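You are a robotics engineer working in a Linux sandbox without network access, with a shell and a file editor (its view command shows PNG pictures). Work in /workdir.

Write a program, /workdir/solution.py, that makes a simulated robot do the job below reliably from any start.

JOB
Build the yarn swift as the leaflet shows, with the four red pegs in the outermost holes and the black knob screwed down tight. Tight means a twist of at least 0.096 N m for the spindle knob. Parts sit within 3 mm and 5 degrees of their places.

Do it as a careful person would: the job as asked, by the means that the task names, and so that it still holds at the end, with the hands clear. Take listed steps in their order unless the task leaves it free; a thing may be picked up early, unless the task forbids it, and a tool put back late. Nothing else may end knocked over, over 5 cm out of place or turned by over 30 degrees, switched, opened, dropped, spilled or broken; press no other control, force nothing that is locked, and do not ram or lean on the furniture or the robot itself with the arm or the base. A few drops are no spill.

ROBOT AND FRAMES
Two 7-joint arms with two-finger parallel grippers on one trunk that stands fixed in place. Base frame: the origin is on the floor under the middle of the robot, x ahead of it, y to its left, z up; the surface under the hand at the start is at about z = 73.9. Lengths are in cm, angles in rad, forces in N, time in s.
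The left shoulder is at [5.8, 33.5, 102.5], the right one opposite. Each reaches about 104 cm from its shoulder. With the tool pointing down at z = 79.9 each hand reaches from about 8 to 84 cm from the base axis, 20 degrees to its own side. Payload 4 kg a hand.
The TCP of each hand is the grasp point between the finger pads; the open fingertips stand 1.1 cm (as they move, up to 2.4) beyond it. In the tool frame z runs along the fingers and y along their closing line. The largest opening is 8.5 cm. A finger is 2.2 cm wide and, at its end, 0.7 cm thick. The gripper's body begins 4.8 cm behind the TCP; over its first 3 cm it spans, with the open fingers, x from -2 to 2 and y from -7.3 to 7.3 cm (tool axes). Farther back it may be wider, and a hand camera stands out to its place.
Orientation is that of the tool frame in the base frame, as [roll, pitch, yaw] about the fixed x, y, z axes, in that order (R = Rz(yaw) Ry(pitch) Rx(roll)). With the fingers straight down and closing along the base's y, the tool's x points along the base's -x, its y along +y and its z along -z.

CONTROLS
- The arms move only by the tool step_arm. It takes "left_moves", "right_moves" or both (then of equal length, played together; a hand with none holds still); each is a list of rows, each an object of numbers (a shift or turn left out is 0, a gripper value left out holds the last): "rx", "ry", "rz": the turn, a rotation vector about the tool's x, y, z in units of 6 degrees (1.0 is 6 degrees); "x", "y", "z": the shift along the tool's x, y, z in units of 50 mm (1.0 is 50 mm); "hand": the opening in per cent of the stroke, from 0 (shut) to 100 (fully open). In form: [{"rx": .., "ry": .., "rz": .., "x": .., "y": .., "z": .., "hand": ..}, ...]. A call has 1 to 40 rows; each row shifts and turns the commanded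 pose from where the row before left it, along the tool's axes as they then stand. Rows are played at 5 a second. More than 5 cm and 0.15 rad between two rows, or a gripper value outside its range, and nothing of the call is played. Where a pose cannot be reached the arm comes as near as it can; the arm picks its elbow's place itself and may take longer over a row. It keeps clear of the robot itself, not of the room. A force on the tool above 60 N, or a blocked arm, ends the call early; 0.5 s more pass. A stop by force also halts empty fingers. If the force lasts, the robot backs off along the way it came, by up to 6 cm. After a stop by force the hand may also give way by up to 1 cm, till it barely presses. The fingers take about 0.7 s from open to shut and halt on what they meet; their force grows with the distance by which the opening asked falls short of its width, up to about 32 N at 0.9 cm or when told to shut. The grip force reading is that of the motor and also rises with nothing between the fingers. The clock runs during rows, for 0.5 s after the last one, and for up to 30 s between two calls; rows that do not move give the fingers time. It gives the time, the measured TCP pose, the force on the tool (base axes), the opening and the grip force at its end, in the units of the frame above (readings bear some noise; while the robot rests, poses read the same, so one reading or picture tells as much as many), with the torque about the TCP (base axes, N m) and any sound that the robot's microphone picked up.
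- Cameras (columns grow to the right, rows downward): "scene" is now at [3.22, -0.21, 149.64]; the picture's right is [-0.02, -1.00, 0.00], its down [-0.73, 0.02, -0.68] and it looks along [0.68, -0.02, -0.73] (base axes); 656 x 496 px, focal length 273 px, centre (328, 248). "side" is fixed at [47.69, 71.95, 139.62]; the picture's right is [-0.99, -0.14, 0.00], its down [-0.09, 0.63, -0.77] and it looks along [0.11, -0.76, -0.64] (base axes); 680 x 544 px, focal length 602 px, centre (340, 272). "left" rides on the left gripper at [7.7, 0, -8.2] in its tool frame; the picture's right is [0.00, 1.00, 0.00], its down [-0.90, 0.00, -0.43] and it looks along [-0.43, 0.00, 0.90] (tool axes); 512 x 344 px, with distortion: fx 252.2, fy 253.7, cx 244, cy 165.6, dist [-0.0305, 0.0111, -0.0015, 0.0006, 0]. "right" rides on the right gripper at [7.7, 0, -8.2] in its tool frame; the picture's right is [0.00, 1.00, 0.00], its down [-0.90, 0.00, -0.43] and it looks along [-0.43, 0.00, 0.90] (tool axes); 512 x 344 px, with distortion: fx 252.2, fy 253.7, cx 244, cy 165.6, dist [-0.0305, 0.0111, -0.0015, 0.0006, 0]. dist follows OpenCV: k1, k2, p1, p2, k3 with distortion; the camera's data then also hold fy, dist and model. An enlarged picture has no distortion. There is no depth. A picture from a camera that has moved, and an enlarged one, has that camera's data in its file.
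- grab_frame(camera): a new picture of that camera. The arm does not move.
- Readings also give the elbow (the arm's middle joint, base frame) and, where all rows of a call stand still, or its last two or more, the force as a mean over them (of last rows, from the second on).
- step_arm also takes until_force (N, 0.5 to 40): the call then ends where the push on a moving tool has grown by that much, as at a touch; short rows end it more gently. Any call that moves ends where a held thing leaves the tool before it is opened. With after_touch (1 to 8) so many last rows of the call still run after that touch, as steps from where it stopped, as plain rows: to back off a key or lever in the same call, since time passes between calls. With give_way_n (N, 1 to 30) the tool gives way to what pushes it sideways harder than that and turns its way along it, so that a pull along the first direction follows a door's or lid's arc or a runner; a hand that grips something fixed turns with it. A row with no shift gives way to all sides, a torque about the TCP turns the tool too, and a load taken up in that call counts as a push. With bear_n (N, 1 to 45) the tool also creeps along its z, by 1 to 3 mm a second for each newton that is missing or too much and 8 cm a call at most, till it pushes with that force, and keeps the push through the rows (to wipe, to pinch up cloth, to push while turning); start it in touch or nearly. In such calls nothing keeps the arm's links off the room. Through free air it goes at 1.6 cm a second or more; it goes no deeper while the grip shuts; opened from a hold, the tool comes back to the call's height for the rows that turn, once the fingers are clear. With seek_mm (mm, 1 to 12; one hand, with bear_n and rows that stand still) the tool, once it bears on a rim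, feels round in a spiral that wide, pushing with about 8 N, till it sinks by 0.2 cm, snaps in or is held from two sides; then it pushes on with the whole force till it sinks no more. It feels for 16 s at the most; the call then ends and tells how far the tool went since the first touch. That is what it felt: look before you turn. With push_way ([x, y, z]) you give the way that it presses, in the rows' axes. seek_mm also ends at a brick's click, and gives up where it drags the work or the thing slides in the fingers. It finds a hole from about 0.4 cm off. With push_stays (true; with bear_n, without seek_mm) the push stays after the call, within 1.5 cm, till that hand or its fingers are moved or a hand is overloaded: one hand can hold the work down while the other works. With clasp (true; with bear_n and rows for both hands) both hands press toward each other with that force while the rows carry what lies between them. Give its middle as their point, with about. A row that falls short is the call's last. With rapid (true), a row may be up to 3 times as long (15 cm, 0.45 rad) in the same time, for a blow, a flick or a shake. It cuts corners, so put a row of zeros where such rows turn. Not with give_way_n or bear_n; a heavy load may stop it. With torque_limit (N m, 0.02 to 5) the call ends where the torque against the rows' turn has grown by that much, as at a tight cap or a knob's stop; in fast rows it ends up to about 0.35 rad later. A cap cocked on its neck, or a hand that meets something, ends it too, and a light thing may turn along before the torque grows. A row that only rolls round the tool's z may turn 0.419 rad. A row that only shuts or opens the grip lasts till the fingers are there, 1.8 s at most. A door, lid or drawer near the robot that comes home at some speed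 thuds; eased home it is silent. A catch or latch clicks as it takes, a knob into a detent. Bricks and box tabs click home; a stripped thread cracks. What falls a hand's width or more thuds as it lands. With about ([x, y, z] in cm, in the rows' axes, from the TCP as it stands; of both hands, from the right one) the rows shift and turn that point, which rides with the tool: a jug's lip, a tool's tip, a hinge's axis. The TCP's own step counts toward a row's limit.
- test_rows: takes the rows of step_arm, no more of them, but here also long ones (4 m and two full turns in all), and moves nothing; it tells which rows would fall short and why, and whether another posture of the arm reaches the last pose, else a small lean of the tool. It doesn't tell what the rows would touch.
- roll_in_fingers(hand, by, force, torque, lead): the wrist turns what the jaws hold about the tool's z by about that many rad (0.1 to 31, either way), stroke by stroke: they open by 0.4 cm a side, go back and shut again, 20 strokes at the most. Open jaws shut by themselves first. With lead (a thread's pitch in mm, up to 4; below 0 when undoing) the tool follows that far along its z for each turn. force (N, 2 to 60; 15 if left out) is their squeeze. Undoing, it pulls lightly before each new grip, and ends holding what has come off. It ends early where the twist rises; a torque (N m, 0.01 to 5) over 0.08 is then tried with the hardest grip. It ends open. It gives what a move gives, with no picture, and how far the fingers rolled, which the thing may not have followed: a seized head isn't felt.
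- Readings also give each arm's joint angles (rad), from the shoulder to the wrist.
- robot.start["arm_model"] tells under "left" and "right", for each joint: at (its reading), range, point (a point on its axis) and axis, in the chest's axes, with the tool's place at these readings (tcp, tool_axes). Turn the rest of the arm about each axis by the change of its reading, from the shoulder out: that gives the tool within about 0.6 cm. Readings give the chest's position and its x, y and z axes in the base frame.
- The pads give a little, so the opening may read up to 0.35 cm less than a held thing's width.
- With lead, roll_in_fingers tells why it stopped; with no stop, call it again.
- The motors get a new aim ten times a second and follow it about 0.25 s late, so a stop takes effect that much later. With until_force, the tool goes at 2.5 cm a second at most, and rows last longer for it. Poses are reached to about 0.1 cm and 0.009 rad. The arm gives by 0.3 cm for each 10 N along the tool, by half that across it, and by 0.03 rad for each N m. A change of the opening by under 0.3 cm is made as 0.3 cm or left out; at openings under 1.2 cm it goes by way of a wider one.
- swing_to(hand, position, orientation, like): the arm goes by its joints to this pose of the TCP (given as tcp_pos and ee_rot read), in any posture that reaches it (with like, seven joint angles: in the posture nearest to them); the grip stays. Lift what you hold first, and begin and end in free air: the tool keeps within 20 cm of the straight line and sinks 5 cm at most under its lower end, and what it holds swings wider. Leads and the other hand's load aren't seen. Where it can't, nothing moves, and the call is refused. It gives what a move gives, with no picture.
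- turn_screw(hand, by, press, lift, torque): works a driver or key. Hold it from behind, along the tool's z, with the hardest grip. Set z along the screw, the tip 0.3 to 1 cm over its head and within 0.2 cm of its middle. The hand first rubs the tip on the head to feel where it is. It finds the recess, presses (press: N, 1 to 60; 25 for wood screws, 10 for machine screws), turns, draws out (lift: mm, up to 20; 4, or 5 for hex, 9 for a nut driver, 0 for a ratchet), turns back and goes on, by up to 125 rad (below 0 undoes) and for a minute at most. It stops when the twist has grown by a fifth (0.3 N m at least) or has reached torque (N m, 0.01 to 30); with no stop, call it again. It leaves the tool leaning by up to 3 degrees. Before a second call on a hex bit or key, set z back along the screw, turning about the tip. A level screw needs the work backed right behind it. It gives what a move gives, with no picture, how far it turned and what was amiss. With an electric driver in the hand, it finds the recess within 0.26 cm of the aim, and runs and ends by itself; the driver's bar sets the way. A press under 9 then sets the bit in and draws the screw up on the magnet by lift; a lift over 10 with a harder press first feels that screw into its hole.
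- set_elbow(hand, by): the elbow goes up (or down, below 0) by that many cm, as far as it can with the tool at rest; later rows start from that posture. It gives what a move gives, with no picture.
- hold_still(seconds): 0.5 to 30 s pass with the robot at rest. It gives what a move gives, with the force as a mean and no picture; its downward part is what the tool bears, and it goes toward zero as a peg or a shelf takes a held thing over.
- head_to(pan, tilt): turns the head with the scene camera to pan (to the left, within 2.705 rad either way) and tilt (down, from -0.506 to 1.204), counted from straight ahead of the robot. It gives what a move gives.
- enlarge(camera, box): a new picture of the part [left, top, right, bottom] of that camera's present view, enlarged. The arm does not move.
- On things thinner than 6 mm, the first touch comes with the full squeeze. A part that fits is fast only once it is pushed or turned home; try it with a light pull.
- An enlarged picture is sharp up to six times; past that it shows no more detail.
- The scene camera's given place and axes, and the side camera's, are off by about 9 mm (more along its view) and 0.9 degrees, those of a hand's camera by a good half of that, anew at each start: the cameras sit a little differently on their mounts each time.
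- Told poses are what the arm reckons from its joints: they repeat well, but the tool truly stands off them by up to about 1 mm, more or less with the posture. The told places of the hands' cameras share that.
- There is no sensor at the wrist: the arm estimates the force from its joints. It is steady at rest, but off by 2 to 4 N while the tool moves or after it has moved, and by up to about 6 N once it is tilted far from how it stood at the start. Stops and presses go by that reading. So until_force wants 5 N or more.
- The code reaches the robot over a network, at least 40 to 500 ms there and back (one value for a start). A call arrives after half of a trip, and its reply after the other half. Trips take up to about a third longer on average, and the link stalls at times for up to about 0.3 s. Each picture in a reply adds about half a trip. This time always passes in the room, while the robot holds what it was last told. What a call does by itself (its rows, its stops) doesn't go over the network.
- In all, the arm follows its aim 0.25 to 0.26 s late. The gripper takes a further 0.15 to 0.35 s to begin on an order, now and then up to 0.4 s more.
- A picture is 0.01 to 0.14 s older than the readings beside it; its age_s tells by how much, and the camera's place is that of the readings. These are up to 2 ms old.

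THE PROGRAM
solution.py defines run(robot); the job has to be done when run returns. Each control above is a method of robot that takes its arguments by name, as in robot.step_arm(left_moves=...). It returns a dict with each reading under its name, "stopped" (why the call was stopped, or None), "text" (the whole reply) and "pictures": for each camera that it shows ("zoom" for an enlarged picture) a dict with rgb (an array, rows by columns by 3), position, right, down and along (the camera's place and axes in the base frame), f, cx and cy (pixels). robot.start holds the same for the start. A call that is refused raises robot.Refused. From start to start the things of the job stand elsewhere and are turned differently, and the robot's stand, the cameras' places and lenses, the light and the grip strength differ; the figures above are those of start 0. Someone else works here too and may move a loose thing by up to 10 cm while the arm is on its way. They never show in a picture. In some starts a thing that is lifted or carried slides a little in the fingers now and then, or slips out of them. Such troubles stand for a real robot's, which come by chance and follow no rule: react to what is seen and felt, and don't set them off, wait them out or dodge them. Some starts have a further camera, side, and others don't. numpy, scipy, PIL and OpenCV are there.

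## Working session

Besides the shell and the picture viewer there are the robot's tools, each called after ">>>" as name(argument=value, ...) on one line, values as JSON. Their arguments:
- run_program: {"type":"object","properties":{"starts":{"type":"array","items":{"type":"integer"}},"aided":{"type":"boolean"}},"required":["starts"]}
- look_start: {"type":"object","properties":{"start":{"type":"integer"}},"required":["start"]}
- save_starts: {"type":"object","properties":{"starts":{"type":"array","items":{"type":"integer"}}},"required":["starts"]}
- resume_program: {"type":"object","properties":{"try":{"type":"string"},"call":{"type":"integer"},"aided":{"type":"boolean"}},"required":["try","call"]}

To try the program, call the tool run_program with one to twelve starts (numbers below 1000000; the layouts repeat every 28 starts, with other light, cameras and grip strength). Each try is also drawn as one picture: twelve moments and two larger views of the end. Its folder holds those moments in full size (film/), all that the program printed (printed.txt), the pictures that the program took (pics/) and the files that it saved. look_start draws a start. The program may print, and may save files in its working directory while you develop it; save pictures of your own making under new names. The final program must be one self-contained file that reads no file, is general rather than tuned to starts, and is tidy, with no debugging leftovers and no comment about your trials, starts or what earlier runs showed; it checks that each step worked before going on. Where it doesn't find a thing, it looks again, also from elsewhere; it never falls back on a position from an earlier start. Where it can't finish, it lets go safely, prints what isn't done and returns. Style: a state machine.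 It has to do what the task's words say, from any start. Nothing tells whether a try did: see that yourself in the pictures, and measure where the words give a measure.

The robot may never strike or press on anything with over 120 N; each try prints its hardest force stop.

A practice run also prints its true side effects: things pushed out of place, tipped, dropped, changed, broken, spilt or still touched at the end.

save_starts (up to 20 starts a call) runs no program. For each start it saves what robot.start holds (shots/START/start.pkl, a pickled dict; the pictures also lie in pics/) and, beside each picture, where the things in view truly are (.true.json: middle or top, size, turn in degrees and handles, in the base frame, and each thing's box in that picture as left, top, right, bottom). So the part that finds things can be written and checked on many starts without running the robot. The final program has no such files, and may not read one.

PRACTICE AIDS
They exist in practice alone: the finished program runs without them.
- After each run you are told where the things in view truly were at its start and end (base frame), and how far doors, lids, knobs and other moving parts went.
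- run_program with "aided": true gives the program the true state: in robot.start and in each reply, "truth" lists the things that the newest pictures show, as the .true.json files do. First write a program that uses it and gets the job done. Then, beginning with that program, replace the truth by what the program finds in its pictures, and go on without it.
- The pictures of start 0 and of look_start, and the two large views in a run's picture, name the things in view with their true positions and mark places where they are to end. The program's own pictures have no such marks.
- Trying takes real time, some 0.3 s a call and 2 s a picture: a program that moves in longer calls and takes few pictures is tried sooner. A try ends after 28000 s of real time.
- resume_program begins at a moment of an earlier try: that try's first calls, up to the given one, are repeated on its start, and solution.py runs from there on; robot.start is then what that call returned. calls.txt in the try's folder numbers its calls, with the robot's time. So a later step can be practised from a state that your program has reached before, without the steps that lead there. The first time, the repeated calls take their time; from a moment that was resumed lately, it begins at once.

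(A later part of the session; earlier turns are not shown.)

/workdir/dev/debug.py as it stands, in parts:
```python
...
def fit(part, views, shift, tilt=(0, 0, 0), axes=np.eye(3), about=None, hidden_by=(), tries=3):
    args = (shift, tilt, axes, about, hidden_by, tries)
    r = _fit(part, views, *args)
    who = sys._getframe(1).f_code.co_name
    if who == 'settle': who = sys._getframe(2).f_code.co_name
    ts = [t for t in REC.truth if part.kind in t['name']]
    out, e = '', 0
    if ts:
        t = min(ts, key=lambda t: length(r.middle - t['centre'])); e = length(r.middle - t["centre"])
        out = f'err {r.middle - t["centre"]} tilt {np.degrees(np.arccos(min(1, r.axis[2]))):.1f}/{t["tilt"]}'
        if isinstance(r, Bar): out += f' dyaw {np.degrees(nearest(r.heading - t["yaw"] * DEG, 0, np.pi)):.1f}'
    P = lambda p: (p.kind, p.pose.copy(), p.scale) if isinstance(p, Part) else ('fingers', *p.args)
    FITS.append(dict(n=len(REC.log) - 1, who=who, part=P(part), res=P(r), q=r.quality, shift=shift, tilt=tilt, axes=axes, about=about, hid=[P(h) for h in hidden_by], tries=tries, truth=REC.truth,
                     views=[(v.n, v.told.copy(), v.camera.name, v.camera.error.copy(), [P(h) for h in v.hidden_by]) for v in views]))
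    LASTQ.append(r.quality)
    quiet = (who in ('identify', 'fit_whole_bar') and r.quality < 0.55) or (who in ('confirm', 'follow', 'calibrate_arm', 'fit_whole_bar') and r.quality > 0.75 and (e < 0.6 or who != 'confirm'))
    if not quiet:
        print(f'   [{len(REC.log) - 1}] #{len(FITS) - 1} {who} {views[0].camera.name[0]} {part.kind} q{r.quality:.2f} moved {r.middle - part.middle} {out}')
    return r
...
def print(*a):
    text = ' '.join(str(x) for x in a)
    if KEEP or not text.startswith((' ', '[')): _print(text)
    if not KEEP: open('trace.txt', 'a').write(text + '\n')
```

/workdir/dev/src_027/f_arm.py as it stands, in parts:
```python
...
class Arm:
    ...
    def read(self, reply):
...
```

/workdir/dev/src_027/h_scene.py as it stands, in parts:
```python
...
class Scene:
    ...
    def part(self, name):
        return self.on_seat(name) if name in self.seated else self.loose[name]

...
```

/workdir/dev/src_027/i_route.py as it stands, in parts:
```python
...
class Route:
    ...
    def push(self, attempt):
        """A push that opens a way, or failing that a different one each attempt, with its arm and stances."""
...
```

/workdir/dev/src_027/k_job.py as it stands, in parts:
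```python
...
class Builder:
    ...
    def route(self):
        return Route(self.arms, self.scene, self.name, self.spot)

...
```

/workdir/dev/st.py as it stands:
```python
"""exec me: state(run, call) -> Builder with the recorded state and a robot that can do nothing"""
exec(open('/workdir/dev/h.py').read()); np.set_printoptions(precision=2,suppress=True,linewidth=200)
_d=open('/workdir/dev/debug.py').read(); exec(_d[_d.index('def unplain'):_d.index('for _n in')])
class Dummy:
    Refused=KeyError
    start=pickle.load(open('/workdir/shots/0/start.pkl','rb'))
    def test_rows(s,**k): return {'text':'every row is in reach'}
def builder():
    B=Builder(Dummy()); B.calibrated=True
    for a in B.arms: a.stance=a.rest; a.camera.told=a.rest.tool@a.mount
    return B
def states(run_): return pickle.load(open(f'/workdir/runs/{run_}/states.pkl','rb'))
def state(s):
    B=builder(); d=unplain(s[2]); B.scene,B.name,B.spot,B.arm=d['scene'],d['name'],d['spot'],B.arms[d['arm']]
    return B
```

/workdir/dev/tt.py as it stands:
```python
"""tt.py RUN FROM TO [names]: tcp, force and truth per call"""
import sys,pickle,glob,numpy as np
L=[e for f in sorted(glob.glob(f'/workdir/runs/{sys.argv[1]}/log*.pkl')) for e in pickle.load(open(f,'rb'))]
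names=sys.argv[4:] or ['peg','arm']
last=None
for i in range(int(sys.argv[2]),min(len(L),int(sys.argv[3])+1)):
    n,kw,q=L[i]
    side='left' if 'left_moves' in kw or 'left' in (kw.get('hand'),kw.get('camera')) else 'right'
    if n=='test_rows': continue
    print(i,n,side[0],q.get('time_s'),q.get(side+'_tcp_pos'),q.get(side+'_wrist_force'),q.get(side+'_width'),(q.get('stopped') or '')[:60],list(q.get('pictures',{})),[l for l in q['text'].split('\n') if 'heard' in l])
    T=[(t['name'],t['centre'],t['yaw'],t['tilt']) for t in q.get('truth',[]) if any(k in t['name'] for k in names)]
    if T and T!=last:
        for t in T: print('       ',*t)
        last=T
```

```bash
cd /workdir && grep -v " way \[" runs/027_start0/trace.txt | sed -n '/INJECTED DROP knob/,$p' | grep -v test_rows | cut -c1-200 | head -150
```

```text
INJECTED DROP knob at [60.09 -9.94 86.45] call 414
line_up: the knob is not in the hand
[414] t=491.7 RECOVER knob right
[418] t=498.8 SURVEY knob right
   [424] #158 sighting s pale q0.99 moved [0.02 0.04 0.12] err [-0.07 -0.02  0.04] tilt 0.4/0 dyaw -0.0
   [429] #163 identify s knob q0.63 moved [-0.61  0.   -0.27] err [-0.66  0.12 -0.25] tilt 0.0/180
   [429] #164 identify s knob q0.97 moved [-0.01 -0.16  0.04] err [-0.05 -0.04  0.06] tilt 180.0/180
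[429] t=504.3 CHOOSE knob right
[432] t=504.3 FETCH knob right spot [57.31 -4.19 75.78] axis [0.86 0.5  0.14]
   grasp left [ 58.8  -17.49  76.83] h54 l-60
   [438] #165 sight l knob q0.82 moved [-0.05  0.1  -0.16] err [-0.1   0.06 -0.1 ] tilt 180.0/180
[440] t=526.4 SET_DOWN knob left spot [57.31 -4.19 75.78] axis [0.86 0.5  0.14]
   placing [57.45 -4.12 78.36] h-114 l38
   [444] step_arm t=533.3 stopped in row 3 (left hand): the held thing left the tool; the commanded pose is now the  [] [58.64, -16.29, 80.26] [-3.3, 0.9, 1.4] 0.0
set_down: the knob is not in the hand
[444] t=533.3 RECOVER knob left spot [57.31 -4.19 75.78] axis [0.86 0.5  0.14]
[448] t=540.4 SURVEY knob left spot [57.31 -4.19 75.78] axis [0.86 0.5  0.14]
   [454] #167 sighting s pale q1.00 moved [0.02 0.04 0.12] err [-0.06 -0.02  0.04] tilt 0.4/0 dyaw -0.0
   [459] #176 identify s knob q0.83 moved [-0.61 -0.01 -0.01] err [0.04 0.   0.07] tilt 94.1/72
[459] t=548.0 CHOOSE knob left spot [57.31 -4.19 75.78] axis [0.86 0.5  0.14]
[462] t=548.0 FETCH knob left spot [60.5  -8.02 75.78] axis [0.5  0.86 0.14]
   grasp right [ 67.8  -15.91  77.7 ] h42 l5
   [467] #177 sight r knob q0.67 moved [ 0.19  0.04 -0.27] err [ 0.09  0.08 -0.03] tilt 89.1/72
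   grasp right [ 67.83 -15.69  77.68] h59 l5
   [471] #178 sight r knob q0.90 moved [-0.11 -0.15 -0.09] err [0.03 0.02 0.06] tilt 74.7/72
[473] t=568.6 SET_DOWN knob right spot [60.5  -8.02 75.78] axis [0.5  0.86 0.14]
   placing [61.68 -5.96 77.62] h34 l12
   [478] #179 <genexpr> r knob q0.88 moved [-0.07 -0.09 -0.08] err [ 0.05 -0.01 -0.1 ] tilt 81.7/80
   placing [61.72 -5.89 77.68] h34 l12
   [486] #180 sight r knob q0.84 moved [-0.12 -0.14 -0.16] err [-0.01 -0.02 -0.03] tilt 75.0/72
[486] t=582.9 SURVEY knob right spot [60.5  -8.02 75.78] axis [0.5  0.86 0.14]
   [492] #182 sighting s pale q1.00 moved [0.02 0.04 0.12] err [-0.07 -0.02  0.04] tilt 0.4/0 dyaw -0.0
[497] t=589.8 CHOOSE knob right spot [60.5  -8.02 75.78] axis [0.5  0.86 0.14]
[498] t=589.8 FETCH knob right
   grasp right [61.62 -5.96 77.71] h35 l15
   [504] #188 sight r knob q0.88 moved [-0.05 -0.06 -0.05] err [-0.03 -0.02  0.03] tilt 73.3/72
[506] t=607.2 LINE_UP knob right
   placing [61.51  8.39 83.97] h53 l-58
   [519] #189 __init__ l foot q0.86 moved [ 0.17 -0.11 -0.08] err [ 0.19 -0.07 -0.11] tilt 0.3/0
   watcher 45 cm, -50 deg
   [521] #190 <genexpr> r knob q0.91 moved [-0.03  0.05 -0.07] err [-0.03 -0.02 -0.03] tilt 0.2/1
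   [522] #191 measure r foot q0.00 moved [0. 0. 0.] err [ 0.19 -0.07 -0.11] tilt 0.3/0
line_up: the foot is not seen clearly
[522] t=624.6 RECOVER knob right
[526] t=634.5 SET_DOWN knob right spot [61.53 -3.8  74.48] axis [0. 0. 1.]
   placing [61.53 -5.29 77.53] h63 l-58
   [532] #192 <genexpr> r knob q0.85 moved [-0.02  0.03  0.01] err [-0.04  0.02 -0.05] tilt 0.3/1
   placing [61.52 -5.28 77.51] h63 l-58
   [539] #193 sight r knob q0.83 moved [-0.07  0.09 -0.23] err [-0.02  0.01 -0.2 ] tilt 0.5/0
[539] t=648.3 SURVEY knob right spot [61.53 -3.8  74.48] axis [0. 0. 1.]
   [545] #195 sighting s pale q0.99 moved [0.02 0.04 0.12] err [-0.07 -0.02  0.04] tilt 0.4/0 dyaw -0.0
[550] t=655.5 CHOOSE knob right spot [61.53 -3.8  74.48] axis [0. 0. 1.]
[551] t=655.5 FETCH knob right
   grasp left [61.57 -3.84 78.18] h44 l0
   [557] #201 sight l knob q0.85 moved [0.01 0.07 0.06] err [-0.02  0.03  0.09] tilt 0.5/0
[559] t=673.5 LINE_UP knob left
   placing [61.55  9.86 84.64] h33 l1
   [568] #202 __init__ r foot q0.83 moved [0.01 0.07 0.03] err [ 0.03  0.11 -0.  ] tilt 0.3/0
   watcher 38 cm, -0 deg
   [570] #203 <genexpr> l knob q0.91 moved [-0.02  0.05 -0.05] err [-0.08  0.04  0.04] tilt 0.3/0
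   [571] #204 measure l foot q1.00 moved [-0.03 -0.04 -0.01] err [-0.01  0.07 -0.01] tilt 0.3/0
[577] t=693.4 INSERT knob left
[598] t=706.8 SEAT knob left
[602] t=714.9 VERIFY knob left
   [606] #214 __init__ r foot q0.96 moved [-0.03  0.05  0.06] err [-0.01  0.08  0.03] tilt 0.3/0
   watcher 38 cm, -0 deg
   [607] #215 height_of r knob q0.91 moved [ 0.02 -0.04  0.01] err [0.   0.06 0.08] tilt 0.0/0
   => height over seat 0.01
[607] t=716.5 SURVEY knob left
   [616] #217 sighting s pale q0.99 moved [-0.    0.05  0.1 ] err [ 0.01 -0.02  0.02] tilt 0.5/0 dyaw -0.1
[620] t=729.1 CHOOSE knob left
[620] t=729.1 TIGHTEN knob left
   [624] #222 tighten l foot q1.00 moved [-0.07  0.05  0.03] err [-0.06  0.09 -0.  ] tilt 0.3/0
   [626] roll_in_fingers t=808.1  ['fingers rolled: 15.882'] [61.49, 9.83, 84.49] [-1.5, -0.1, -0.1] 4.68
   [627] roll_in_fingers t=869.5  ['fingers rolled: 12.392'] [61.41, 9.91, 84.34] [-2.0, 0.2, -1.3] 4.56
   [628] roll_in_fingers t=938.7 the twist at the wrist rose to the torque asked for ['fingers rolled: 11.572'] [61.44, 9.86, 84.19] [-3.3, 0.6, -1.1] 4.65
   [634] #223 __init__ r foot q0.82 moved [ 0.1  -0.12  0.12] err [ 0.04 -0.14  0.12] tilt 0.3/0
   watcher 38 cm, 12 deg
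   [635] #224 height_of r knob q0.94 moved [-0.02 -0.02 -0.81] err [ 0.01 -0.14  0.15] tilt 0.0/0
   => height over seat -0.81
[635] t=948.0 SURVEY knob left
   [644] #226 sighting s pale q0.25 moved [-0.27 -0.1  -0.28] err [-0.33 -0.11 -0.33] tilt 0.7/0 dyaw 9.1
   [644] #227 sighting s pale q0.99 moved [ 0.02 -0.01  0.14] err [-0.03 -0.03  0.09] tilt 0.3/0 dyaw 0.1
   [644] #228 sighting s dark q0.96 moved [0.04 0.05 0.03] err [-0.02  0.03 -0.02] tilt 0.5/0 dyaw 0.3
[648] t=960.4 CHOOSE knob left
[649] t=960.4 FETCH peg 1 left
   grasp left [68.34 27.45 79.26] h35 l-15
   [655] #233 sight l peg q0.89 moved [-0.08  0.09  0.08] err [-0.05 -0.01 -0.16] tilt 0.0/0
[657] t=978.0 LINE_UP peg 1 left
   placing [79.79 14.88 83.74] h4 l-15
   [666] #234 __init__ r dark q0.94 moved [ 0.1   0.3  -0.03] err [ 0.04  0.29 -0.08] tilt 0.2/0 dyaw -0.3
   watcher 38 cm, -0 deg
   [668] #235 <genexpr> l peg q0.86 moved [-0.07  0.04  0.05] err [-0.09  0.08 -0.15] tilt 1.0/1
   [669] #236 measure l dark q0.94 moved [-0.08 -0.26 -0.07] err [-0.04  0.04 -0.15] tilt 0.2/0 dyaw 0.3
   [672] #237 <genexpr> r dark q0.96 moved [-0. -0. -0.] err [-0.1   0.22 -0.15] tilt 0.1/0 dyaw -0.3
   [675] #239 <genexpr> r dark q0.96 moved [-0.   -0.   -0.01] err [-0.1   0.22 -0.16] tilt 0.1/0 dyaw -0.3
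   [678] #241 <genexpr> r dark q0.96 moved [-0. -0. -0.] err [-0.1   0.21 -0.16] tilt 0.1/0 dyaw -0.3
   [681] #243 <genexpr> r dark q0.96 moved [-0.01 -0.   -0.  ] err [-0.11  0.21 -0.17] tilt 0.1/0 dyaw -0.3
   [684] #245 <genexpr> r dark q0.96 moved [0.01 0.   0.  ] err [-0.1   0.21 -0.17] tilt 0.1/0 dyaw -0.3
[684] t=1005.5 INSERT peg 1 left
   [687] #247 <genexpr> r dark q0.96 moved [-0. -0.  0.] err [-0.1   0.21 -0.16] tilt 0.1/0 dyaw -0.3
   [690] #249 <genexpr> r dark q0.96 moved [ 0. -0. -0.] err [-0.1   0.21 -0.17] tilt 0.2/0 dyaw -0.3
   [693] #251 <genexpr> r dark q0.97 moved [-0. -0. -0.] err [-0.1   0.21 -0.17] tilt 0.2/0 dyaw -0.3
   [696] #253 <genexpr> r dark q0.97 moved [ 0. -0. -0.] err [-0.1   0.21 -0.17] tilt 0.2/0 dyaw -0.3
   [699] #255 <genexpr> r dark q0.97 moved [-0. -0. -0.] err [-0.1   0.21 -0.17] tilt 0.2/0 dyaw -0.3
   [702] #257 <genexpr> r dark q0.98 moved [0. 0. 0.] err [-0.1   0.21 -0.17] tilt 0.2/0 dyaw -0.3
[702] t=1017.5 SEAT peg 1 left
   [705] #259 <genexpr> r dark q0.96 moved [-0. -0. -0.] err [-0.11  0.21 -0.17] tilt 0.2/0 dyaw -0.3
   [708] #261 <genexpr> r dark q0.96 moved [-0. -0. -0.] err [-0.11  0.21 -0.17] tilt 0.2/0 dyaw -0.3
   [711] #263 <genexpr> r dark q0.96 moved [ 0. -0.  0.] err [-0.1   0.21 -0.17] tilt 0.2/0 dyaw -0.3
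   [714] #265 <genexpr> r dark q0.97 moved [-0. -0. -0.] err [-0.1   0.21 -0.17] tilt 0.2/0 dyaw -0.3
   [717] #267 <genexpr> r dark q0.95 moved [0. 0. 0.] err [-0.1   0.21 -0.17] tilt 0.2/0 dyaw -0.3
   [717] #268 follow r peg q0.00 moved [0. 0. 0.] err [-0.05  0.02 -0.11] tilt 0.2/0
   [720] #269 <genexpr> r dark q0.97 moved [-0.04 -0.    0.  ] err [-0.05  0.21 -0.17] tilt 0.2/0 dyaw -0.2
[722] t=1034.4 VERIFY peg 1 left
   [725] #271 __init__ r dark q0.91 moved [ 0.03  0.22 -0.01] err [ 0.07  0.21 -0.06] tilt 0.2/0 dyaw -0.2
   watcher 38 cm, 0 deg
   [726] #272 height_of r peg q0.96 moved [-0.02  0.    0.07] err [0.04 0.08 0.06] tilt 0.3/0
   => height over seat 0.07
[726] t=1034.4 SURVEY peg 1 left
   [735] #274 sighting s pale q1.00 moved [-0.03 -0.03  0.13] err [-0.09 -0.04  0.08] tilt 0.2/0 dyaw 0.1
   [735] #275 sighting s dark q0.98 moved [-0.    0.04 -0.01] err [ 0.03  0.02 -0.06] tilt 0.4/0 dyaw 0.1
[738] t=1048.5 CHOOSE peg 1 left
[739] t=1048.5 FETCH peg 2 left
   grasp left [68.94 33.2  79.26] h20 l-15
   [745] #279 sight l peg q0.92 moved [-0.12  0.04  0.06] err [-0.09 -0.02 -0.18] tilt 0.0/0
[747] t=1065.4 LINE_UP peg 2 left
   placing [42.87  5.   83.39] h-2 l-15
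   [752] step_arm t=1076.3  ['heard: thud, thud, thud'] [45.76, 12.05, 86.94] [-1.9, -0.8, 0.6] 0.0
INJECTED DROP peg at [45.76 12.05 86.94] call 752
line_up: the peg is not in the hand
[752] t=1076.3 RECOVER peg 2 left
[755] t=1082.6 SURVEY peg 2 left
   [761] #281 sighting s pale q1.00 moved [-0.03 -0.02  0.13] err [-0.09 -0.03  0.08] tilt 0.2/0 dyaw 0.1
   [761] #282 sighting s dark q0.98 moved [-0.    0.03 -0.01] err [ 0.03  0.01 -0.06] tilt 0.4/0 dyaw 0.4
   [763] #284 confirm s peg q0.38 moved [-0.52  0.38 -0.55] err [-31.66 -21.71   3.38] tilt 0.4/0
survey: not found: peg 2
[776] t=1106.2 RECOVER peg 2 left
[780] t=1115.9 SURVEY peg 2 left
   [783] #294 sighting s pale q1.00 moved [-0.03 -0.02  0.13] err [-0.09 -0.04  0.08] tilt 0.2/0 dyaw 0.1
   [783] #295 sighting s dark q0.98 moved [-0.    0.03 -0.01] err [ 0.03  0.01 -0.06] tilt 0.4/0 dyaw 0.4
   [785] #297 confirm s peg q0.35 moved [-0.53  0.38 -0.54] err [-31.67 -21.71   3.39] tilt 0.4/0
   [797] #303 identify r peg q0.65 moved [0.45 0.48 0.07] err [-34.52 -19.05  -8.18] tilt 85.5/0
   [797] #304 identify r peg q0.71 moved [ 0.31 -0.49  0.03] err [-34.44 -20.44  -7.61] tilt 85.4/0
   [797] #305 identify r peg q0.73 moved [ 0.23 -0.5  -0.12] err [-34.35 -20.77  -7.31] tilt 86.7/0
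   [797] #306 identify r peg q0.58 moved [-0.01  0.48 -0.25] err [-34.99 -19.05  -8.5 ] tilt 91.3/0
   [797] #307 identify r peg q0.65 moved [ 0.16 -0.87 -0.25] err [-34.59 -20.81  -7.9 ] tilt 92.8/0
   [797] #308 identify r peg q0.63 moved [ 0.19 -0.31 -0.28] err [-34.39 -20.58  -7.48] tilt 92.1/0
[797] t=1134.9 CHOOSE peg 2 left
[798] t=1134.9 FETCH peg 2 left
```

```bash
cd /workdir && sed -i "s/    if who == 'settle': who = sys._getframe(2).f_code.co_name/    k = 1\n    while who in ('settle', '<genexpr>', 'first_clear'): k += 1; who = sys._getframe(k).f_code.co_name/" dev/debug.py; grep -v " way \[" runs/027_start0/trace.txt | sed -n '/^\[798\]/,$p' | grep -v -E "test_rows|<genexpr> r|sighting" | cut -c1-200 | head -24;  grep -v " way \[" runs/027_start0/trace.txt | grep -B14 -A6 "peg 3 is not where" | cut -c1-200; python3 dev/tt.py 027_start0 752 798 peg | cut -c1-150 | grep -v "^[0-9]* enlarge" | head -40; python3 dev/f.py 027_start0 305
```

```text
[798] t=1134.9 FETCH peg 2 left
   grasp left [74.71 32.72 79.26] h-40 l-15
   [807] #309 sight l peg q0.90 moved [-0.18  0.14  0.03] err [-0.09  0.09 -0.22] tilt 0.0/0
[809] t=1156.2 LINE_UP peg 2 left
   placing [42.94  4.96 83.47] h-3 l-15
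   [817] #310 __init__ r dark q0.93 moved [ 0.12 -0.03 -0.03] err [ 0.15 -0.05 -0.08] tilt 0.6/0 dyaw -0.3
   watcher 38 cm, 30 deg
   [819] #311 <genexpr> l peg q0.90 moved [0.05 0.01 0.07] err [-0.1   0.14 -0.13] tilt 0.3/0
   [820] #312 measure l dark q0.97 moved [-0.15  0.08 -0.02] err [-0.    0.03 -0.1 ] tilt 0.6/0 dyaw 0.4
[829] t=1179.6 INSERT peg 2 left
[847] t=1191.5 SEAT peg 2 left
[868] t=1209.5 VERIFY peg 2 left
   [871] #343 __init__ r dark q0.93 moved [ 0.1  -0.08 -0.03] err [ 0.13 -0.09 -0.09] tilt 0.5/0 dyaw -0.5
   watcher 38 cm, 30 deg
   [872] #344 height_of r peg q0.96 moved [ 0.03 -0.05  0.07] err [ 0.05  0.11 -0.01] tilt 0.3/0
   => height over seat 0.07
[872] t=1209.5 SURVEY peg 2 left
   [883] #349 confirm s peg q0.41 moved [-0.87 -0.49 -0.09] err [  1.58 -11.26  -7.51] tilt 87.8/0
   [894] #354 identify r peg q0.61 moved [ 0.21 -0.49 -0.26] err [ 2.06 -9.77 -8.6 ] tilt 87.3/0
   [894] #356 identify r peg q0.60 moved [ 0.12 -1.07 -0.23] err [  2.37 -11.09  -7.52] tilt 89.0/0
   [894] #357 identify r peg q0.59 moved [ 0.33 -0.26 -0.  ] err [ 2.18 -9.54 -8.35] tilt 93.9/0
   [894] #358 identify r peg q0.62 moved [ 0.14 -1.28 -0.16] err [  2.22 -10.98  -7.9 ] tilt 91.9/0
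   [894] #359 identify r peg q0.60 moved [ 0.26 -0.17 -0.12] err [  2.51 -10.19  -7.41] tilt 92.9/0
[894] t=1240.4 CHOOSE peg 2 left
   => height over seat 0.03
[981] t=1322.2 SURVEY peg 4 left
   [990] #405 sighting s pale q1.00 moved [-0.04 -0.01  0.14] err [-0.1  -0.02  0.09] tilt 0.3/0 dyaw 0.2
   [990] #406 sighting s dark q0.94 moved [-0.    0.04 -0.01] err [ 0.03  0.03 -0.06] tilt 0.5/0 dyaw 0.3
   [993] #409 confirm s peg q0.41 moved [-0.15 -0.19  0.01] err [  2.07 -11.17  -7.9 ] tilt 92.3/0
   [1003] #413 identify r peg q0.68 moved [0.49 0.28 0.25] err [ 2.32 -9.25 -8.09] tilt 85.9/0
   [1003] #415 identify r peg q0.73 moved [ 0.32  0.02 -0.02] err [  2.54 -10.25  -7.31] tilt 86.7/0
   [1003] #416 identify r peg q0.62 moved [ 0.36 -0.48  0.13] err [  2.19 -10.01  -8.22] tilt 92.0/0
   [1003] #417 identify r peg q0.63 moved [ 0.22 -0.4  -0.2 ] err [  2.27 -10.35  -7.94] tilt 92.1/0
   [1003] #418 identify r peg q0.67 moved [ 0.22 -0.07 -0.24] err [  2.44 -10.33  -7.53] tilt 93.4/0
[1003] t=1353.2 CHOOSE peg 4 left
[1004] t=1353.2 FETCH peg 3 left
   grasp right [45.69 -4.41 77.59] h45 l25
   [1009] #419 sight r peg q0.37 moved [-0.52  0.69 -0.48] err [ 2.03 -9.56 -7.79] tilt 83.6/0
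fetch: the peg 3 is not where it was
[1012] t=1363.2 RECOVER peg 3 right
[1013] t=1367.2 SURVEY peg 3 right
   [1019] #433 sighting s pale q1.00 moved [-0.04 -0.01  0.14] err [-0.1  -0.02  0.09] tilt 0.3/0 dyaw 0.2
   [1019] #434 sighting s dark q0.94 moved [-0.    0.04 -0.01] err [ 0.03  0.03 -0.06] tilt 0.5/0 dyaw 0.3
   [1022] #437 confirm s peg q0.11 moved [-0.02  0.07 -0.02] err [-13.36 -23.38  -0.06] tilt 0.0/0
   [1027] #442 identify l peg q0.58 moved [ 1.18 -0.18  0.04] err [20.8  11.27 -8.3 ] tilt 94.4/0
752 step_arm l 1076.3 [45.76, 12.05, 86.94] [-1.9, -0.8, 0.6] 0.0  [] ['heard: thud, thud, thud']
        red swift peg [24.5, -9.5, 0.8] 144.0 90
        red swift peg [74.7, 32.7, 79.0] -96.0 0
        red swift peg [79.8, 14.9, 83.0] -136.0 0
        red swift peg [74.1, 27.0, 79.0] -96.0 0
753 hold_still r 1078.5 [30.17, -55.22, 105.13] [0.8, 0.9, 0.0] 8.53  [] []
754 step_arm l 1080.7 [45.76, 12.05, 86.94] [-2.1, -1.0, 0.4] 2.73  [] []
755 step_arm l 1082.6 [45.76, 12.0, 95.56] [-2.9, -0.3, -0.5] 2.73  [] []
756 step_arm l 1084.0 [45.76, 12.0, 95.57] [-3.1, -0.2, -0.2] 2.73  [] []
758 step_arm l 1087.8 [29.86, 54.9, 105.2] [-1.7, -0.5, -1.4] 2.73  [] []
767 step_arm l 1095.3 [65.26, 25.81, 101.92] [-3.0, 0.0, -0.2] 2.73  [] []
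769 step_arm l 1097.3 [65.27, 25.83, 101.92] [-3.2, -0.1, -0.3] 2.73  [] []
771 step_arm l 1101.4 [30.06, 55.01, 104.78] [-2.7, -1.5, -1.0] 2.73  [] []
773 step_arm r 1106.2 [59.53, -33.95, 101.83] [-0.8, -0.8, 1.5] 8.53  [] []
777 hold_still r 1109.7 [59.52, -33.97, 101.84] [-0.9, -0.8, 1.4] 8.53  [] []
778 step_arm r 1111.1 [59.52, -33.97, 101.84] [-0.8, -0.9, 1.4] 8.53  [] []
780 step_arm r 1115.9 [29.96, -55.0, 104.79] [2.3, 2.1, 0.9] 8.53  [] []
789 step_arm l 1124.2 [65.84, 32.38, 101.9] [-1.6, 0.5, -0.3] 2.73  [] []
791 step_arm l 1126.0 [65.84, 32.38, 101.9] [-1.6, 0.5, -0.4] 2.73  [] []
793 step_arm l 1130.8 [30.11, 54.91, 105.22] [-3.5, -0.8, -0.4] 2.73  [] []
795 step_arm r 1134.9 [59.08, -27.66, 101.86] [0.6, 0.7, 0.0] 8.53  [] []
```

View /workdir/dev/m.png

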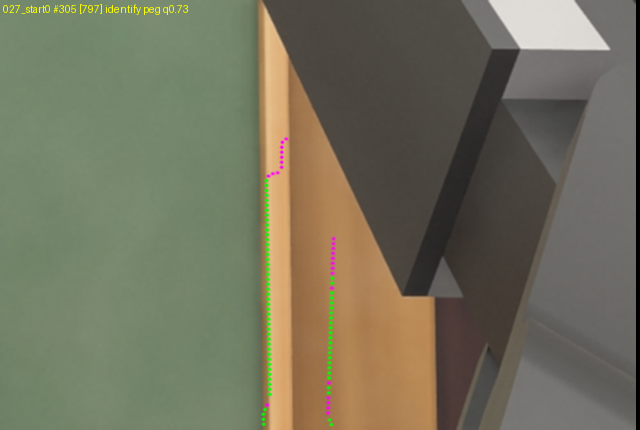

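```bash
cd /workdir && grep -v " way \[" runs/027_start15/trace.txt | sed -n '/the peg is not in the hand/,$p' | grep -v -E "test_rows|<genexpr> r|sighting" | cut -c1-200 | head -75
```

```text
line_up: the peg is not in the hand
[697] t=1019.7 RECOVER peg 2 left
[700] t=1025.7 SURVEY peg 2 left
   [708] #358 confirm s peg q0.21 moved [-0.62  1.07 -0.5 ] err [-29.34 -23.76   1.  ] tilt 2.4/2
   [711] #362 identify s peg q0.58 moved [-0.72 -0.37 -0.25] err [ 0.52  0.77 -1.36] tilt 90.3/107
   [711] #363 identify s peg q0.66 moved [-0.4  -0.29 -0.09] err [ 0.84  0.85 -1.2 ] tilt 104.3/107
[711] t=1030.5 CHOOSE peg 2 left
[712] t=1030.5 FETCH peg 2 left
   grasp left [66.36 52.94 79.28] h-38 l-15
   [717] #364 sight l peg q0.89 moved [-0.19 -0.19 -0.04] err [-0.22  0.02 -0.27] tilt 0.0/0
[719] t=1047.6 LINE_UP peg 2 left
   placing [56.16  6.3  84.29] h8 l-15
   [728] #365 __init__ r dark q0.91 moved [0.26 0.27 0.06] err [ 0.2   0.37 -0.01] tilt 2.3/2 dyaw -0.3
   watcher 38 cm, 10 deg
   [730] #366 <genexpr> l peg q0.84 moved [0.04 0.02 0.21] err [-0.09  0.07 -0.08] tilt 0.5/0
   [731] #367 measure l dark q0.97 moved [-0.23 -0.26 -0.01] err [-0.03  0.11 -0.03] tilt 2.3/2 dyaw -0.1
[746] t=1078.3 INSERT peg 2 left
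[767] t=1093.7 SEAT peg 2 left
   [776] #397 follow r peg q0.73 moved [-0. -0.  0.] err [-0.05  0.1  -0.1 ] tilt 1.2/1
[793] t=1116.6 VERIFY peg 2 left
   [797] #408 __init__ r dark q0.86 moved [0.33 0.02 0.16] err [0.17 0.03 0.18] tilt 1.3/0 dyaw -0.7
   watcher 38 cm, 10 deg
   [798] #409 height_of r peg q0.96 moved [ 0.11 -0.04  0.13] err [0.03 0.27 0.08] tilt 0.1/0
   => height over seat 0.12
[798] t=1118.3 SURVEY peg 2 left
[810] t=1131.1 CHOOSE peg 2 left
[811] t=1131.1 FETCH peg 3 left
   grasp left [67.56 47.4  79.25] h-33 l-28
   [816] #416 sight l peg q0.90 moved [-0.18 -0.2  -0.02] err [-0.13  0.03 -0.25] tilt 0.0/0
[818] t=1146.8 LINE_UP peg 3 left
   placing [82.9   4.42 83.5 ] h1 l-28
   [827] #417 __init__ r pale q0.95 moved [ 0.21 -0.    0.12] err [0.12 0.08 0.04] tilt 0.1/0 dyaw -0.2
   watcher 38 cm, -0 deg
   [829] #418 <genexpr> l peg q0.96 moved [0.07 0.02 0.16] err [-0.09  0.1  -0.1 ] tilt 0.6/1
   [830] #419 measure l pale q0.99 moved [-0.16  0.02 -0.13] err [-0.04  0.1  -0.09] tilt 0.1/0 dyaw 0.1
[845] t=1178.2 INSERT peg 3 left
[866] t=1193.5 SEAT peg 3 left
[886] t=1211.0 VERIFY peg 3 left
   [889] #456 __init__ r pale q0.95 moved [0.25 0.03 0.1 ] err [0.16 0.11 0.03] tilt 0.2/0 dyaw -0.7
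   watcher 38 cm, -0 deg
   [890] #457 height_of r peg q0.91 moved [ 0.04 -0.    0.03] err [0.07 0.04 0.08] tilt 0.0/0
   => height over seat 0.03
[890] t=1211.0 SURVEY peg 3 left
[902] t=1225.5 CHOOSE peg 3 left
[902] t=1225.5 PUSH peg 4 left
[912] t=1247.2 SURVEY peg 4 left
   [917] #464 confirm s foot q0.19 moved [-0.09  0.01  0.01] err [ 2.42 -3.31 -0.01] tilt 0.0/0
   [919] #467 confirm s peg q0.30 moved [ 0.8  -0.3   0.89] err [ 3.17 -3.67  0.83] tilt 0.2/0
   [920] #468 confirm s peg q0.23 moved [0.32 0.6  0.37] err [ 2.71 -2.75  0.44] tilt 0.2/0
   [921] #469 confirm s peg q0.31 moved [0.52 0.74 0.54] err [ 2.98 -2.52  0.55] tilt 0.0/0
   [922] #470 confirm s peg q0.67 moved [ 0.47 -0.3  -0.01] err [ 0.15  0.2  -0.21] tilt 102.3/107
[922] t=1252.4 VERIFY peg 1 left
   [927] #471 __init__ r dark q0.48 moved [0.18 0.14 0.59] err [ 2.6  -3.18  0.62] tilt 0.8/0 dyaw -0.1
verify: the dark is not seen clearly
[927] t=1262.2 RECOVER peg 1 left
[931] t=1271.2 SURVEY peg 1 left
   [933] #472 confirm s foot q0.18 moved [-0.09 -0.03  0.02] err [ 2.43 -3.35  0.01] tilt 0.0/0
   [943] #483 identify l foot q0.77 moved [ 0.16 -0.   -0.07] err [-0.16  0.08 -0.09] tilt 0.0/0
[943] t=1278.9 CHOOSE peg 1 left
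[946] t=1278.9 FETCH peg 4 left spot [53.63 41.22 75.39] axis [-0.22  0.98  0.  ]
   grasp left [54.91 48.88 77.32] h-0 l-15
   [952] #484 sight l peg q0.93 moved [ 0.21 -0.51  0.05] err [-0.1  -0.01 -0.16] tilt 106.1/107
   grasp left [55.16 48.38 77.32] h1 l-15
   [956] #485 sight l peg q0.93 moved [-0.01 -0.01 -0.01] err [-0.09 -0.01 -0.11] tilt 106.5/107
   [957] step_arm t=1294.4 stopped in row 17 (left hand): the force on the tool changed by as much as was asked; the  [] [55.13, 48.37, 77.96] [-3.5, -2.1, 1.7] 3.07
fetch: the hand met something above the peg 4
[957] t=1294.4 RECOVER peg 4 left spot [53.63 41.22 75.39] axis [-0.22  0.98  0.  ]
[958] t=1296.5 SURVEY peg 4 left spot [53.63 41.22 75.39] axis [-0.22  0.98  0.  ]
[965] t=1302.1 VERIFY peg 1 left
   [969] #490 __init__ r dark q0.91 moved [0.29 0.12 0.01] err [0.02 0.2  0.03] tilt 0.8/0 dyaw -0.1
   watcher 53 cm, -30 deg
   [970] #491 height_of r peg q0.91 moved [-0.03  0.04  0.04] err [0.03 0.04 0.15] tilt 0.5/0
   => height over seat 0.04
[970] t=1309.6 SURVEY peg 1 left
[977] t=1317.4 VERIFY peg 2 left
```

View /workdir/runs/027_start15/film.png

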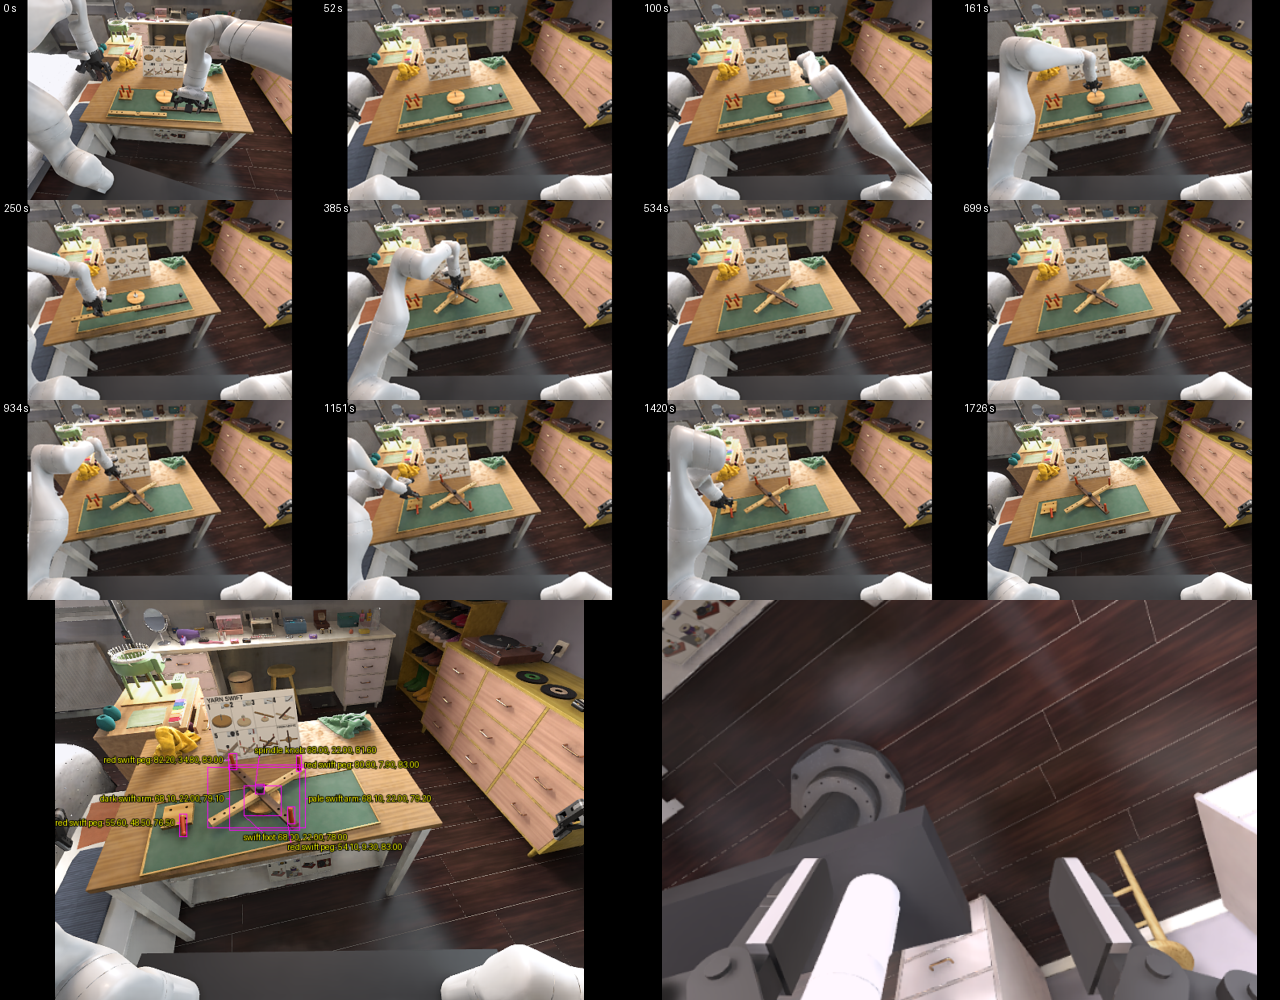

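```bash
cd /workdir && python3 dev/tt.py 027_start15 902 913 foot pale | cut -c1-170; cat > /tmp/q.py <<'E'
exec(open('/workdir/dev/st.py').read())
s=[s for s in states('027_start15') if s[0]==902 and s[1]=='push'][0]
B=state(s); push,arm,st=B.route().push(0)
print(push.name,arm.side,len(st),st[0],st[-1], np.degrees(push.scenes[-1].cross_heading-B.scene.cross_heading), B.scene.part('pale').place)
print([ (p.kind,p.place) for p in B.scene.stands])
E
timeout 300 python3 /tmp/q.py; grep -h -A3 "PUSH" runs/02[5-7]*/trace.txt | cut -c1-200 | grep -v "no way" | head -60
```

```text
902 enlarge r None None None None  ['zoom'] []
        swift foot [70.6, 18.6, 78.0] -95.0 0
        pale swift arm [70.6, 18.6, 79.2] -49.0 0
907 step_arm l 1231.7 [29.99, 54.92, 105.09] [-1.8, -1.3, 0.9] 0.0  [] []
908 step_arm l 1235.2 [60.99, 41.07, 81.4] [-2.1, -3.8, -0.1] 0.0  [] []
909 step_arm l 1238.5 [60.96, 40.96, 77.29] [-1.9, -3.4, 1.4] 0.0  [] []
910 step_arm l 1244.2 [57.28, 44.37, 77.38] [-3.7, -1.4, -0.9] 0.0  [] []
        swift foot [68.0, 22.0, 78.0] -93.0 0
        pale swift arm [68.1, 22.0, 79.2] -48.0 0
911 step_arm l 1245.7 [57.29, 44.32, 81.21] [-0.9, -4.4, 1.9] 0.0  [] []
912 step_arm l 1247.2 [57.3, 44.44, 84.37] [-1.2, -2.8, -0.2] 0.0  [] []
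913 step_arm l 1249.3 [57.29, 44.39, 93.52] [-1.3, -2.2, 0.8] 0.0  [] []
peg 4 left 7 Stance(place=array([60.96, 40.99, 77.37]), heading=np.float64(3.972046965475676), lean=np.float64(-0.5235987755982988)) Stance(place=array([56.53, 45.04, 77.37]), heading=np.float64(3.972046965475676), lean=np.float64(-0.5235987755982988)) 0.0 [70.51 18.68 78.27]
[('stand', array([60.92, 51.63, 74.52])), ('stand', array([66.46, 52.91, 74.52])), ('stand', array([67.74, 47.33, 74.52])), ('stand', array([62.2 , 46.06, 74.52]))]
[1030] t=1241.2 PUSH peg 4 right
[1068] t=1271.3 SURVEY peg 4 left
   [1074] #515 sighting s pale q0.99 moved [-0.13  0.01 -0.02] err [-0.01 -0.07 -0.04] tilt 0.2/0 dyaw 0.2
   [1074] #516 sighting s dark q0.94 moved [-0.29 -0.01  0.17] err [-0.16 -0.1   0.14] tilt 0.8/0 dyaw 0.2
--
[1098] t=1299.6 PUSH peg 4 right
[1107] t=1322.8 SURVEY peg 4 right
   [1113] #530 sighting s pale q0.98 moved [-0.14  0.09 -0.03] err [ 0.08 -0.08 -0.05] tilt 0.2/0 dyaw -0.2
   [1113] #531 sighting s dark q0.79 moved [-0.25  0.37 -0.22] err [-0.12  0.18 -0.25] tilt 2.9/0 dyaw 1.5
--
[684] t=1035.0 PUSH peg 4 left
[693] t=1062.9 SURVEY peg 4 left
   [699] #310 sighting s pale q0.98 moved [-0.06 -0.03  0.03] err [0.12 0.   0.04] tilt 0.1/0 dyaw 0.3
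   [699] #311 sighting s dark q0.89 moved [-0.12 -0.07  0.  ] err [ 0.06 -0.04  0.01] tilt 0.2/0 dyaw -0.4
--
[274] t=312.5 PUSH pale left
[274] t=312.5 RECOVER pale left
[275] t=318.1 SURVEY pale left
--
[284] t=318.1 PUSH pale left
[284] t=318.1 RECOVER pale left
[285] t=322.7 SURVEY pale left
--
[294] t=322.7 PUSH pale left
[294] t=322.7 RECOVER pale left
[295] t=327.1 SURVEY pale left
--
[304] t=327.1 PUSH pale left
[304] t=327.1 RECOVER pale left
[305] t=331.7 SURVEY pale left
--
[314] t=331.7 PUSH pale left
[314] t=331.7 RECOVER pale left
[315] t=336.2 SURVEY pale left
--
[324] t=336.2 PUSH pale left
[324] t=336.2 RECOVER pale left
[325] t=340.9 SURVEY pale left
--
[334] t=340.9 PUSH pale left
[334] t=340.9 RECOVER pale left
[335] t=345.7 SURVEY pale left
--
[344] t=345.7 PUSH pale left
[344] t=345.7 RECOVER pale left
[345] t=350.4 SURVEY pale left
--
[354] t=350.4 PUSH pale left
[354] t=350.4 RECOVER pale left
[355] t=355.0 SURVEY pale left
--
[364] t=355.0 PUSH pale left
[364] t=355.0 RECOVER pale left
[365] t=359.7 SURVEY pale left
--
[374] t=359.7 PUSH pale left
[374] t=359.7 RECOVER pale left
[375] t=364.4 SURVEY pale left
--
[384] t=364.4 PUSH pale left
```

```bash
cd /workdir && grep -B22 -A12 "collar is not seated" runs/027_start3/trace.txt | cut -c1-200; echo; grep -B24 -A12 "peg 1 is not seated" runs/027_start18/trace.txt | grep -v "<genexpr>"| cut -c1-200; echo; grep -B12 -A12 "seat: the collar is not in the hand" runs/027_start15/trace.txt | cut -c1-200
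```

```text
   placing [62.66 -1.19 79.93] h-40 l0
   [83] #52 __init__ l foot q0.88 moved [ 0.08 -0.09  0.04] err [-0.01 -0.17  0.02] tilt 0.0/0
   watcher 38 cm, 0 deg
   [85] #53 <genexpr> r collar q0.89 moved [ 0.02  0.01 -0.03] err [-0.05 -0.02 -0.05] tilt 0.4/0
   [86] #54 measure r foot q0.99 moved [ 0.02  0.1  -0.01] err [ 0.01 -0.07  0.01] tilt 0.0/0
   [89] #55 way [ 0.03  0.04 -1.25] tcpz 85.97 pressed 0.00 tip [-0.6 -0.3] q[0.85]
   [92] #56 way [ 0.01 -0.07 -0.34] tcpz 85.07 pressed 0.00 tip [-0.  -0.6] q[0.94]
[92] t=124.0 INSERT collar right
   [95] #57 way [ 0.01 -0.06 -0.23] tcpz 84.95 pressed 0.00 tip [-0.  -0.7] q[0.94]
   [98] #58 way [ 0.01 -0.07 -0.13] tcpz 84.86 pressed 0.00 tip [-0.1 -0.7] q[0.89]
   [101] #59 way [ 0.01 -0.08 -0.03] tcpz 84.75 pressed 0.00 tip [-0.  -0.7] q[0.93]
   [104] #60 way [ 0.02 -0.05  0.07] tcpz 84.64 pressed 0.00 tip [ 0.1 -0.7] q[0.9]
   [107] #61 way [ 0.03 -0.07  0.18] tcpz 84.55 pressed 0.00 tip [ 0.4 -0.7] q[0.86]
   [110] #62 way [ 0.02 -0.08  0.28] tcpz 84.45 pressed 0.00 tip [ 0.2 -0.7] q[0.94]
   [113] #63 way [ 0.02 -0.08  0.38] tcpz 84.34 pressed 0.00 tip [ 0.1 -0.7] q[0.93]
[113] t=137.1 SEAT collar right
   [114] step_arm t=139.3 stopped in row 6 (right hand): the force on the tool changed by as much as was asked; the  [] [62.81, -1.22, 83.35] [1.2, 0.8, -0.4] 3.28
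[118] t=147.6 VERIFY collar right
   [121] #64 __init__ l foot q0.87 moved [ 0.07 -0.1   0.03] err [-0.01 -0.18  0.01] tilt 0.0/0
   watcher 38 cm, 0 deg
   [122] #65 height_of l collar q0.60 moved [-0.05 -0.02 -0.  ] err [-0.07 -0.2   0.03] tilt 0.0/0
   => height over seat inf
verify: the collar is not seated
[122] t=147.6 RECOVER collar right
[126] t=156.7 SURVEY collar right
[139] t=163.1 CHOOSE collar right
[140] t=163.1 FETCH collar right
   grasp right [62.67 -1.17 79.95] h0 l0
   [145] #75 sight r collar q0.95 moved [-0.1  -0.05 -0.19] err [-0.12 -0.13 -0.14] tilt 0.8/0
[147] t=179.8 LINE_UP collar right
   placing [62.64 -1.16 79.91] h0 l-0
   [155] #76 __init__ l foot q0.85 moved [ 0.14 -0.14 -0.03] err [ 0.05 -0.22 -0.04] tilt 0.0/0
   watcher 38 cm, -10 deg
   [157] #77 <genexpr> r collar q0.91 moved [0.09 0.1  0.15] err [-0.   -0.01  0.03] tilt 1.2/0
   [158] #78 measure r foot q0.94 moved [-0.02  0.14  0.04] err [ 0.03 -0.08 -0.01] tilt 0.0/0

[425] t=709.9 SEAT peg 1 left
   [428] #187 follow r peg q0.66 moved [-0. -0. -0.] err [-0.03  0.04 -0.  ] tilt 0.5/0
   [428] #187 way [-0.06 -0.07  0.5 ] tcpz 83.38 pressed 0.02 tip [-0.5  0. ] q[0.96 0.66]
   [431] #189 follow r peg q0.69 moved [-0.  0.  0.] err [-0.02  0.06 -0.07] tilt 0.2/1
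   [431] #189 way [-0.02 -0.03  0.66] tcpz 83.22 pressed 0.03 tip [-0.2  0.2] q[0.96 0.69]
   [434] #191 follow r peg q0.71 moved [-0.01  0.    0.01] err [ 0.02  0.09 -0.1 ] tilt 0.5/1
   [434] #191 way [-0.01  0.    0.89] tcpz 82.98 pressed 0.02 tip [-0.4  0.2] q[0.97 0.71]
   [437] #193 follow r peg q0.63 moved [ 0.04 -0.01 -0.02] err [ 0.01 -0.02 -0.12] tilt 0.4/1
   [437] #193 way [ 0.02 -0.02  1.12] tcpz 82.78 pressed 0.02 tip [ 0.3 -0.1] q[0.96 0.63]
   [440] #195 follow r peg q0.59 moved [ 0. -0. -0.] err [ 0.03 -0.03 -0.12] tilt 0.4/1
   [440] #195 way [ 0.02 -0.03  1.2 ] tcpz 82.68 pressed 0.03 tip [ 0.3 -0.1] q[0.97 0.59]
   [443] #197 follow r peg q0.63 moved [ 0.01 -0.   -0.  ] err [ 0.03 -0.02 -0.14] tilt 0.4/1
   [443] #197 way [ 0.03 -0.03  1.23] tcpz 82.56 pressed 0.13 tip [ 0.4 -0.1] q[0.96 0.63]
[445] t=726.9 VERIFY peg 1 left
   [448] #198 __init__ r dark q0.95 moved [-0.03  0.14 -0.04] err [-0.04  0.18 -0.11] tilt 0.3/0 dyaw -0.4
   watcher 53 cm, 11 deg
   [449] #199 height_of r peg q0.21 moved [-0.14  0.02  0.52] err [-5.95  4.54  8.81] tilt 0.9/90
   => height over seat inf
verify: the peg 1 is not seated
[449] t=726.9 RECOVER peg 1 left
[453] t=736.4 SURVEY peg 1 left
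   [459] #201 sighting s pale q0.99 moved [ 0.04  0.02 -0.01] err [ 0.04  0.06 -0.08] tilt 0.3/0 dyaw -0.3
   [459] #202 sighting s dark q0.95 moved [ 0.    0.05 -0.03] err [-0.    0.09 -0.1 ] tilt 0.1/0 dyaw -0.4
   [460] #203 confirm s peg q0.24 moved [-0.57  0.42 -0.52] err [-6.09  4.65  7.75] tilt 0.1/90
   [464] #211 identify s peg q0.62 moved [-1.17  1.   -0.34] err [-0.21  0.48 -0.4 ] tilt 86.0/90
   [464] #213 identify s peg q0.55 moved [-0.51  0.46 -0.15] err [-0.72 -0.44  0.83] tilt 87.9/90
   [464] #214 identify s peg q0.94 moved [-0.64  0.47 -0.09] err [ 0.32 -0.05 -0.16] tilt 92.7/90
   [464] #215 identify s peg q0.95 moved [-0.65  0.51 -0.13] err [-0.36 -0.23  0.4 ] tilt 92.3/90
   [464] #216 identify s peg q0.95 moved [-0.65  0.54 -0.16] err [-0.86 -0.36  0.82] tilt 92.0/90
[464] t=742.3 CHOOSE peg 1 left
[465] t=742.3 FETCH peg 1 left

   [114] #61 measure l foot q0.98 moved [-0.11  0.01 -0.13] err [-0.09  0.07 -0.05] tilt 0.0/0
   [117] #62 way [ 0.02 -0.01 -1.33] tcpz 85.60 pressed 0.00 tip [ 0.6 -0.1] q[1.]
   [120] #63 way [ 0.   -0.01 -0.29] tcpz 84.61 pressed 0.00 tip [-0.1  0.1] q[0.99]
[120] t=175.1 INSERT collar left
   [123] #64 way [-0.   -0.02 -0.18] tcpz 84.48 pressed 0.00 tip [-0.1  0.1] q[1.]
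   [126] #65 way [ 0.   -0.02 -0.09] tcpz 84.40 pressed 0.00 tip [-0.1  0. ] q[1.]
   [129] #66 way [ 0.   -0.03  0.01] tcpz 84.29 pressed 0.00 tip [-0.1  0. ] q[1.]
   [132] #67 way [ 0.   -0.01  0.13] tcpz 84.18 pressed 0.00 tip [-0.1  0.1] q[0.99]
   [135] #68 way [ 0.   -0.    0.22] tcpz 84.09 pressed 0.00 tip [-0.1  0. ] q[1.]
   [138] #69 way [ 0.01 -0.01  0.32] tcpz 83.97 pressed 0.00 tip [0.1 0. ] q[0.99]
[138] t=187.9 SEAT collar left
   [139] step_arm t=191.1 stopped in row 9 (left hand): the held thing left the tool; the commanded pose is now the  [] [70.18, 18.59, 80.85] [-2.2, -2.4, 4.1] 0.78
seat: the collar is not in the hand
[139] t=191.1 RECOVER collar left
[146] t=205.0 SURVEY collar left
[158] t=210.9 VERIFY collar left
   [163] #78 __init__ r foot q0.89 moved [0.12 0.04 0.11] err [0.01 0.07 0.09] tilt 0.0/0
   watcher 38 cm, -20 deg
   [164] #79 height_of r collar q1.00 moved [ 0.01  0.04 -0.03] err [ 0.02  0.21 -0.  ] tilt 0.0/0
   => height over seat -0.03
[164] t=221.3 SURVEY collar left
[176] t=228.8 CHOOSE collar left
[177] t=228.8 FETCH pale left
   grasp left [48.25 35.94 77.17] h-81 l0
   [181] #88 sight l pale q0.98 moved [ 0.01  0.01 -0.04] err [-0.1   0.03 -0.1 ] tilt 0.2/0 dyaw -0.3
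```

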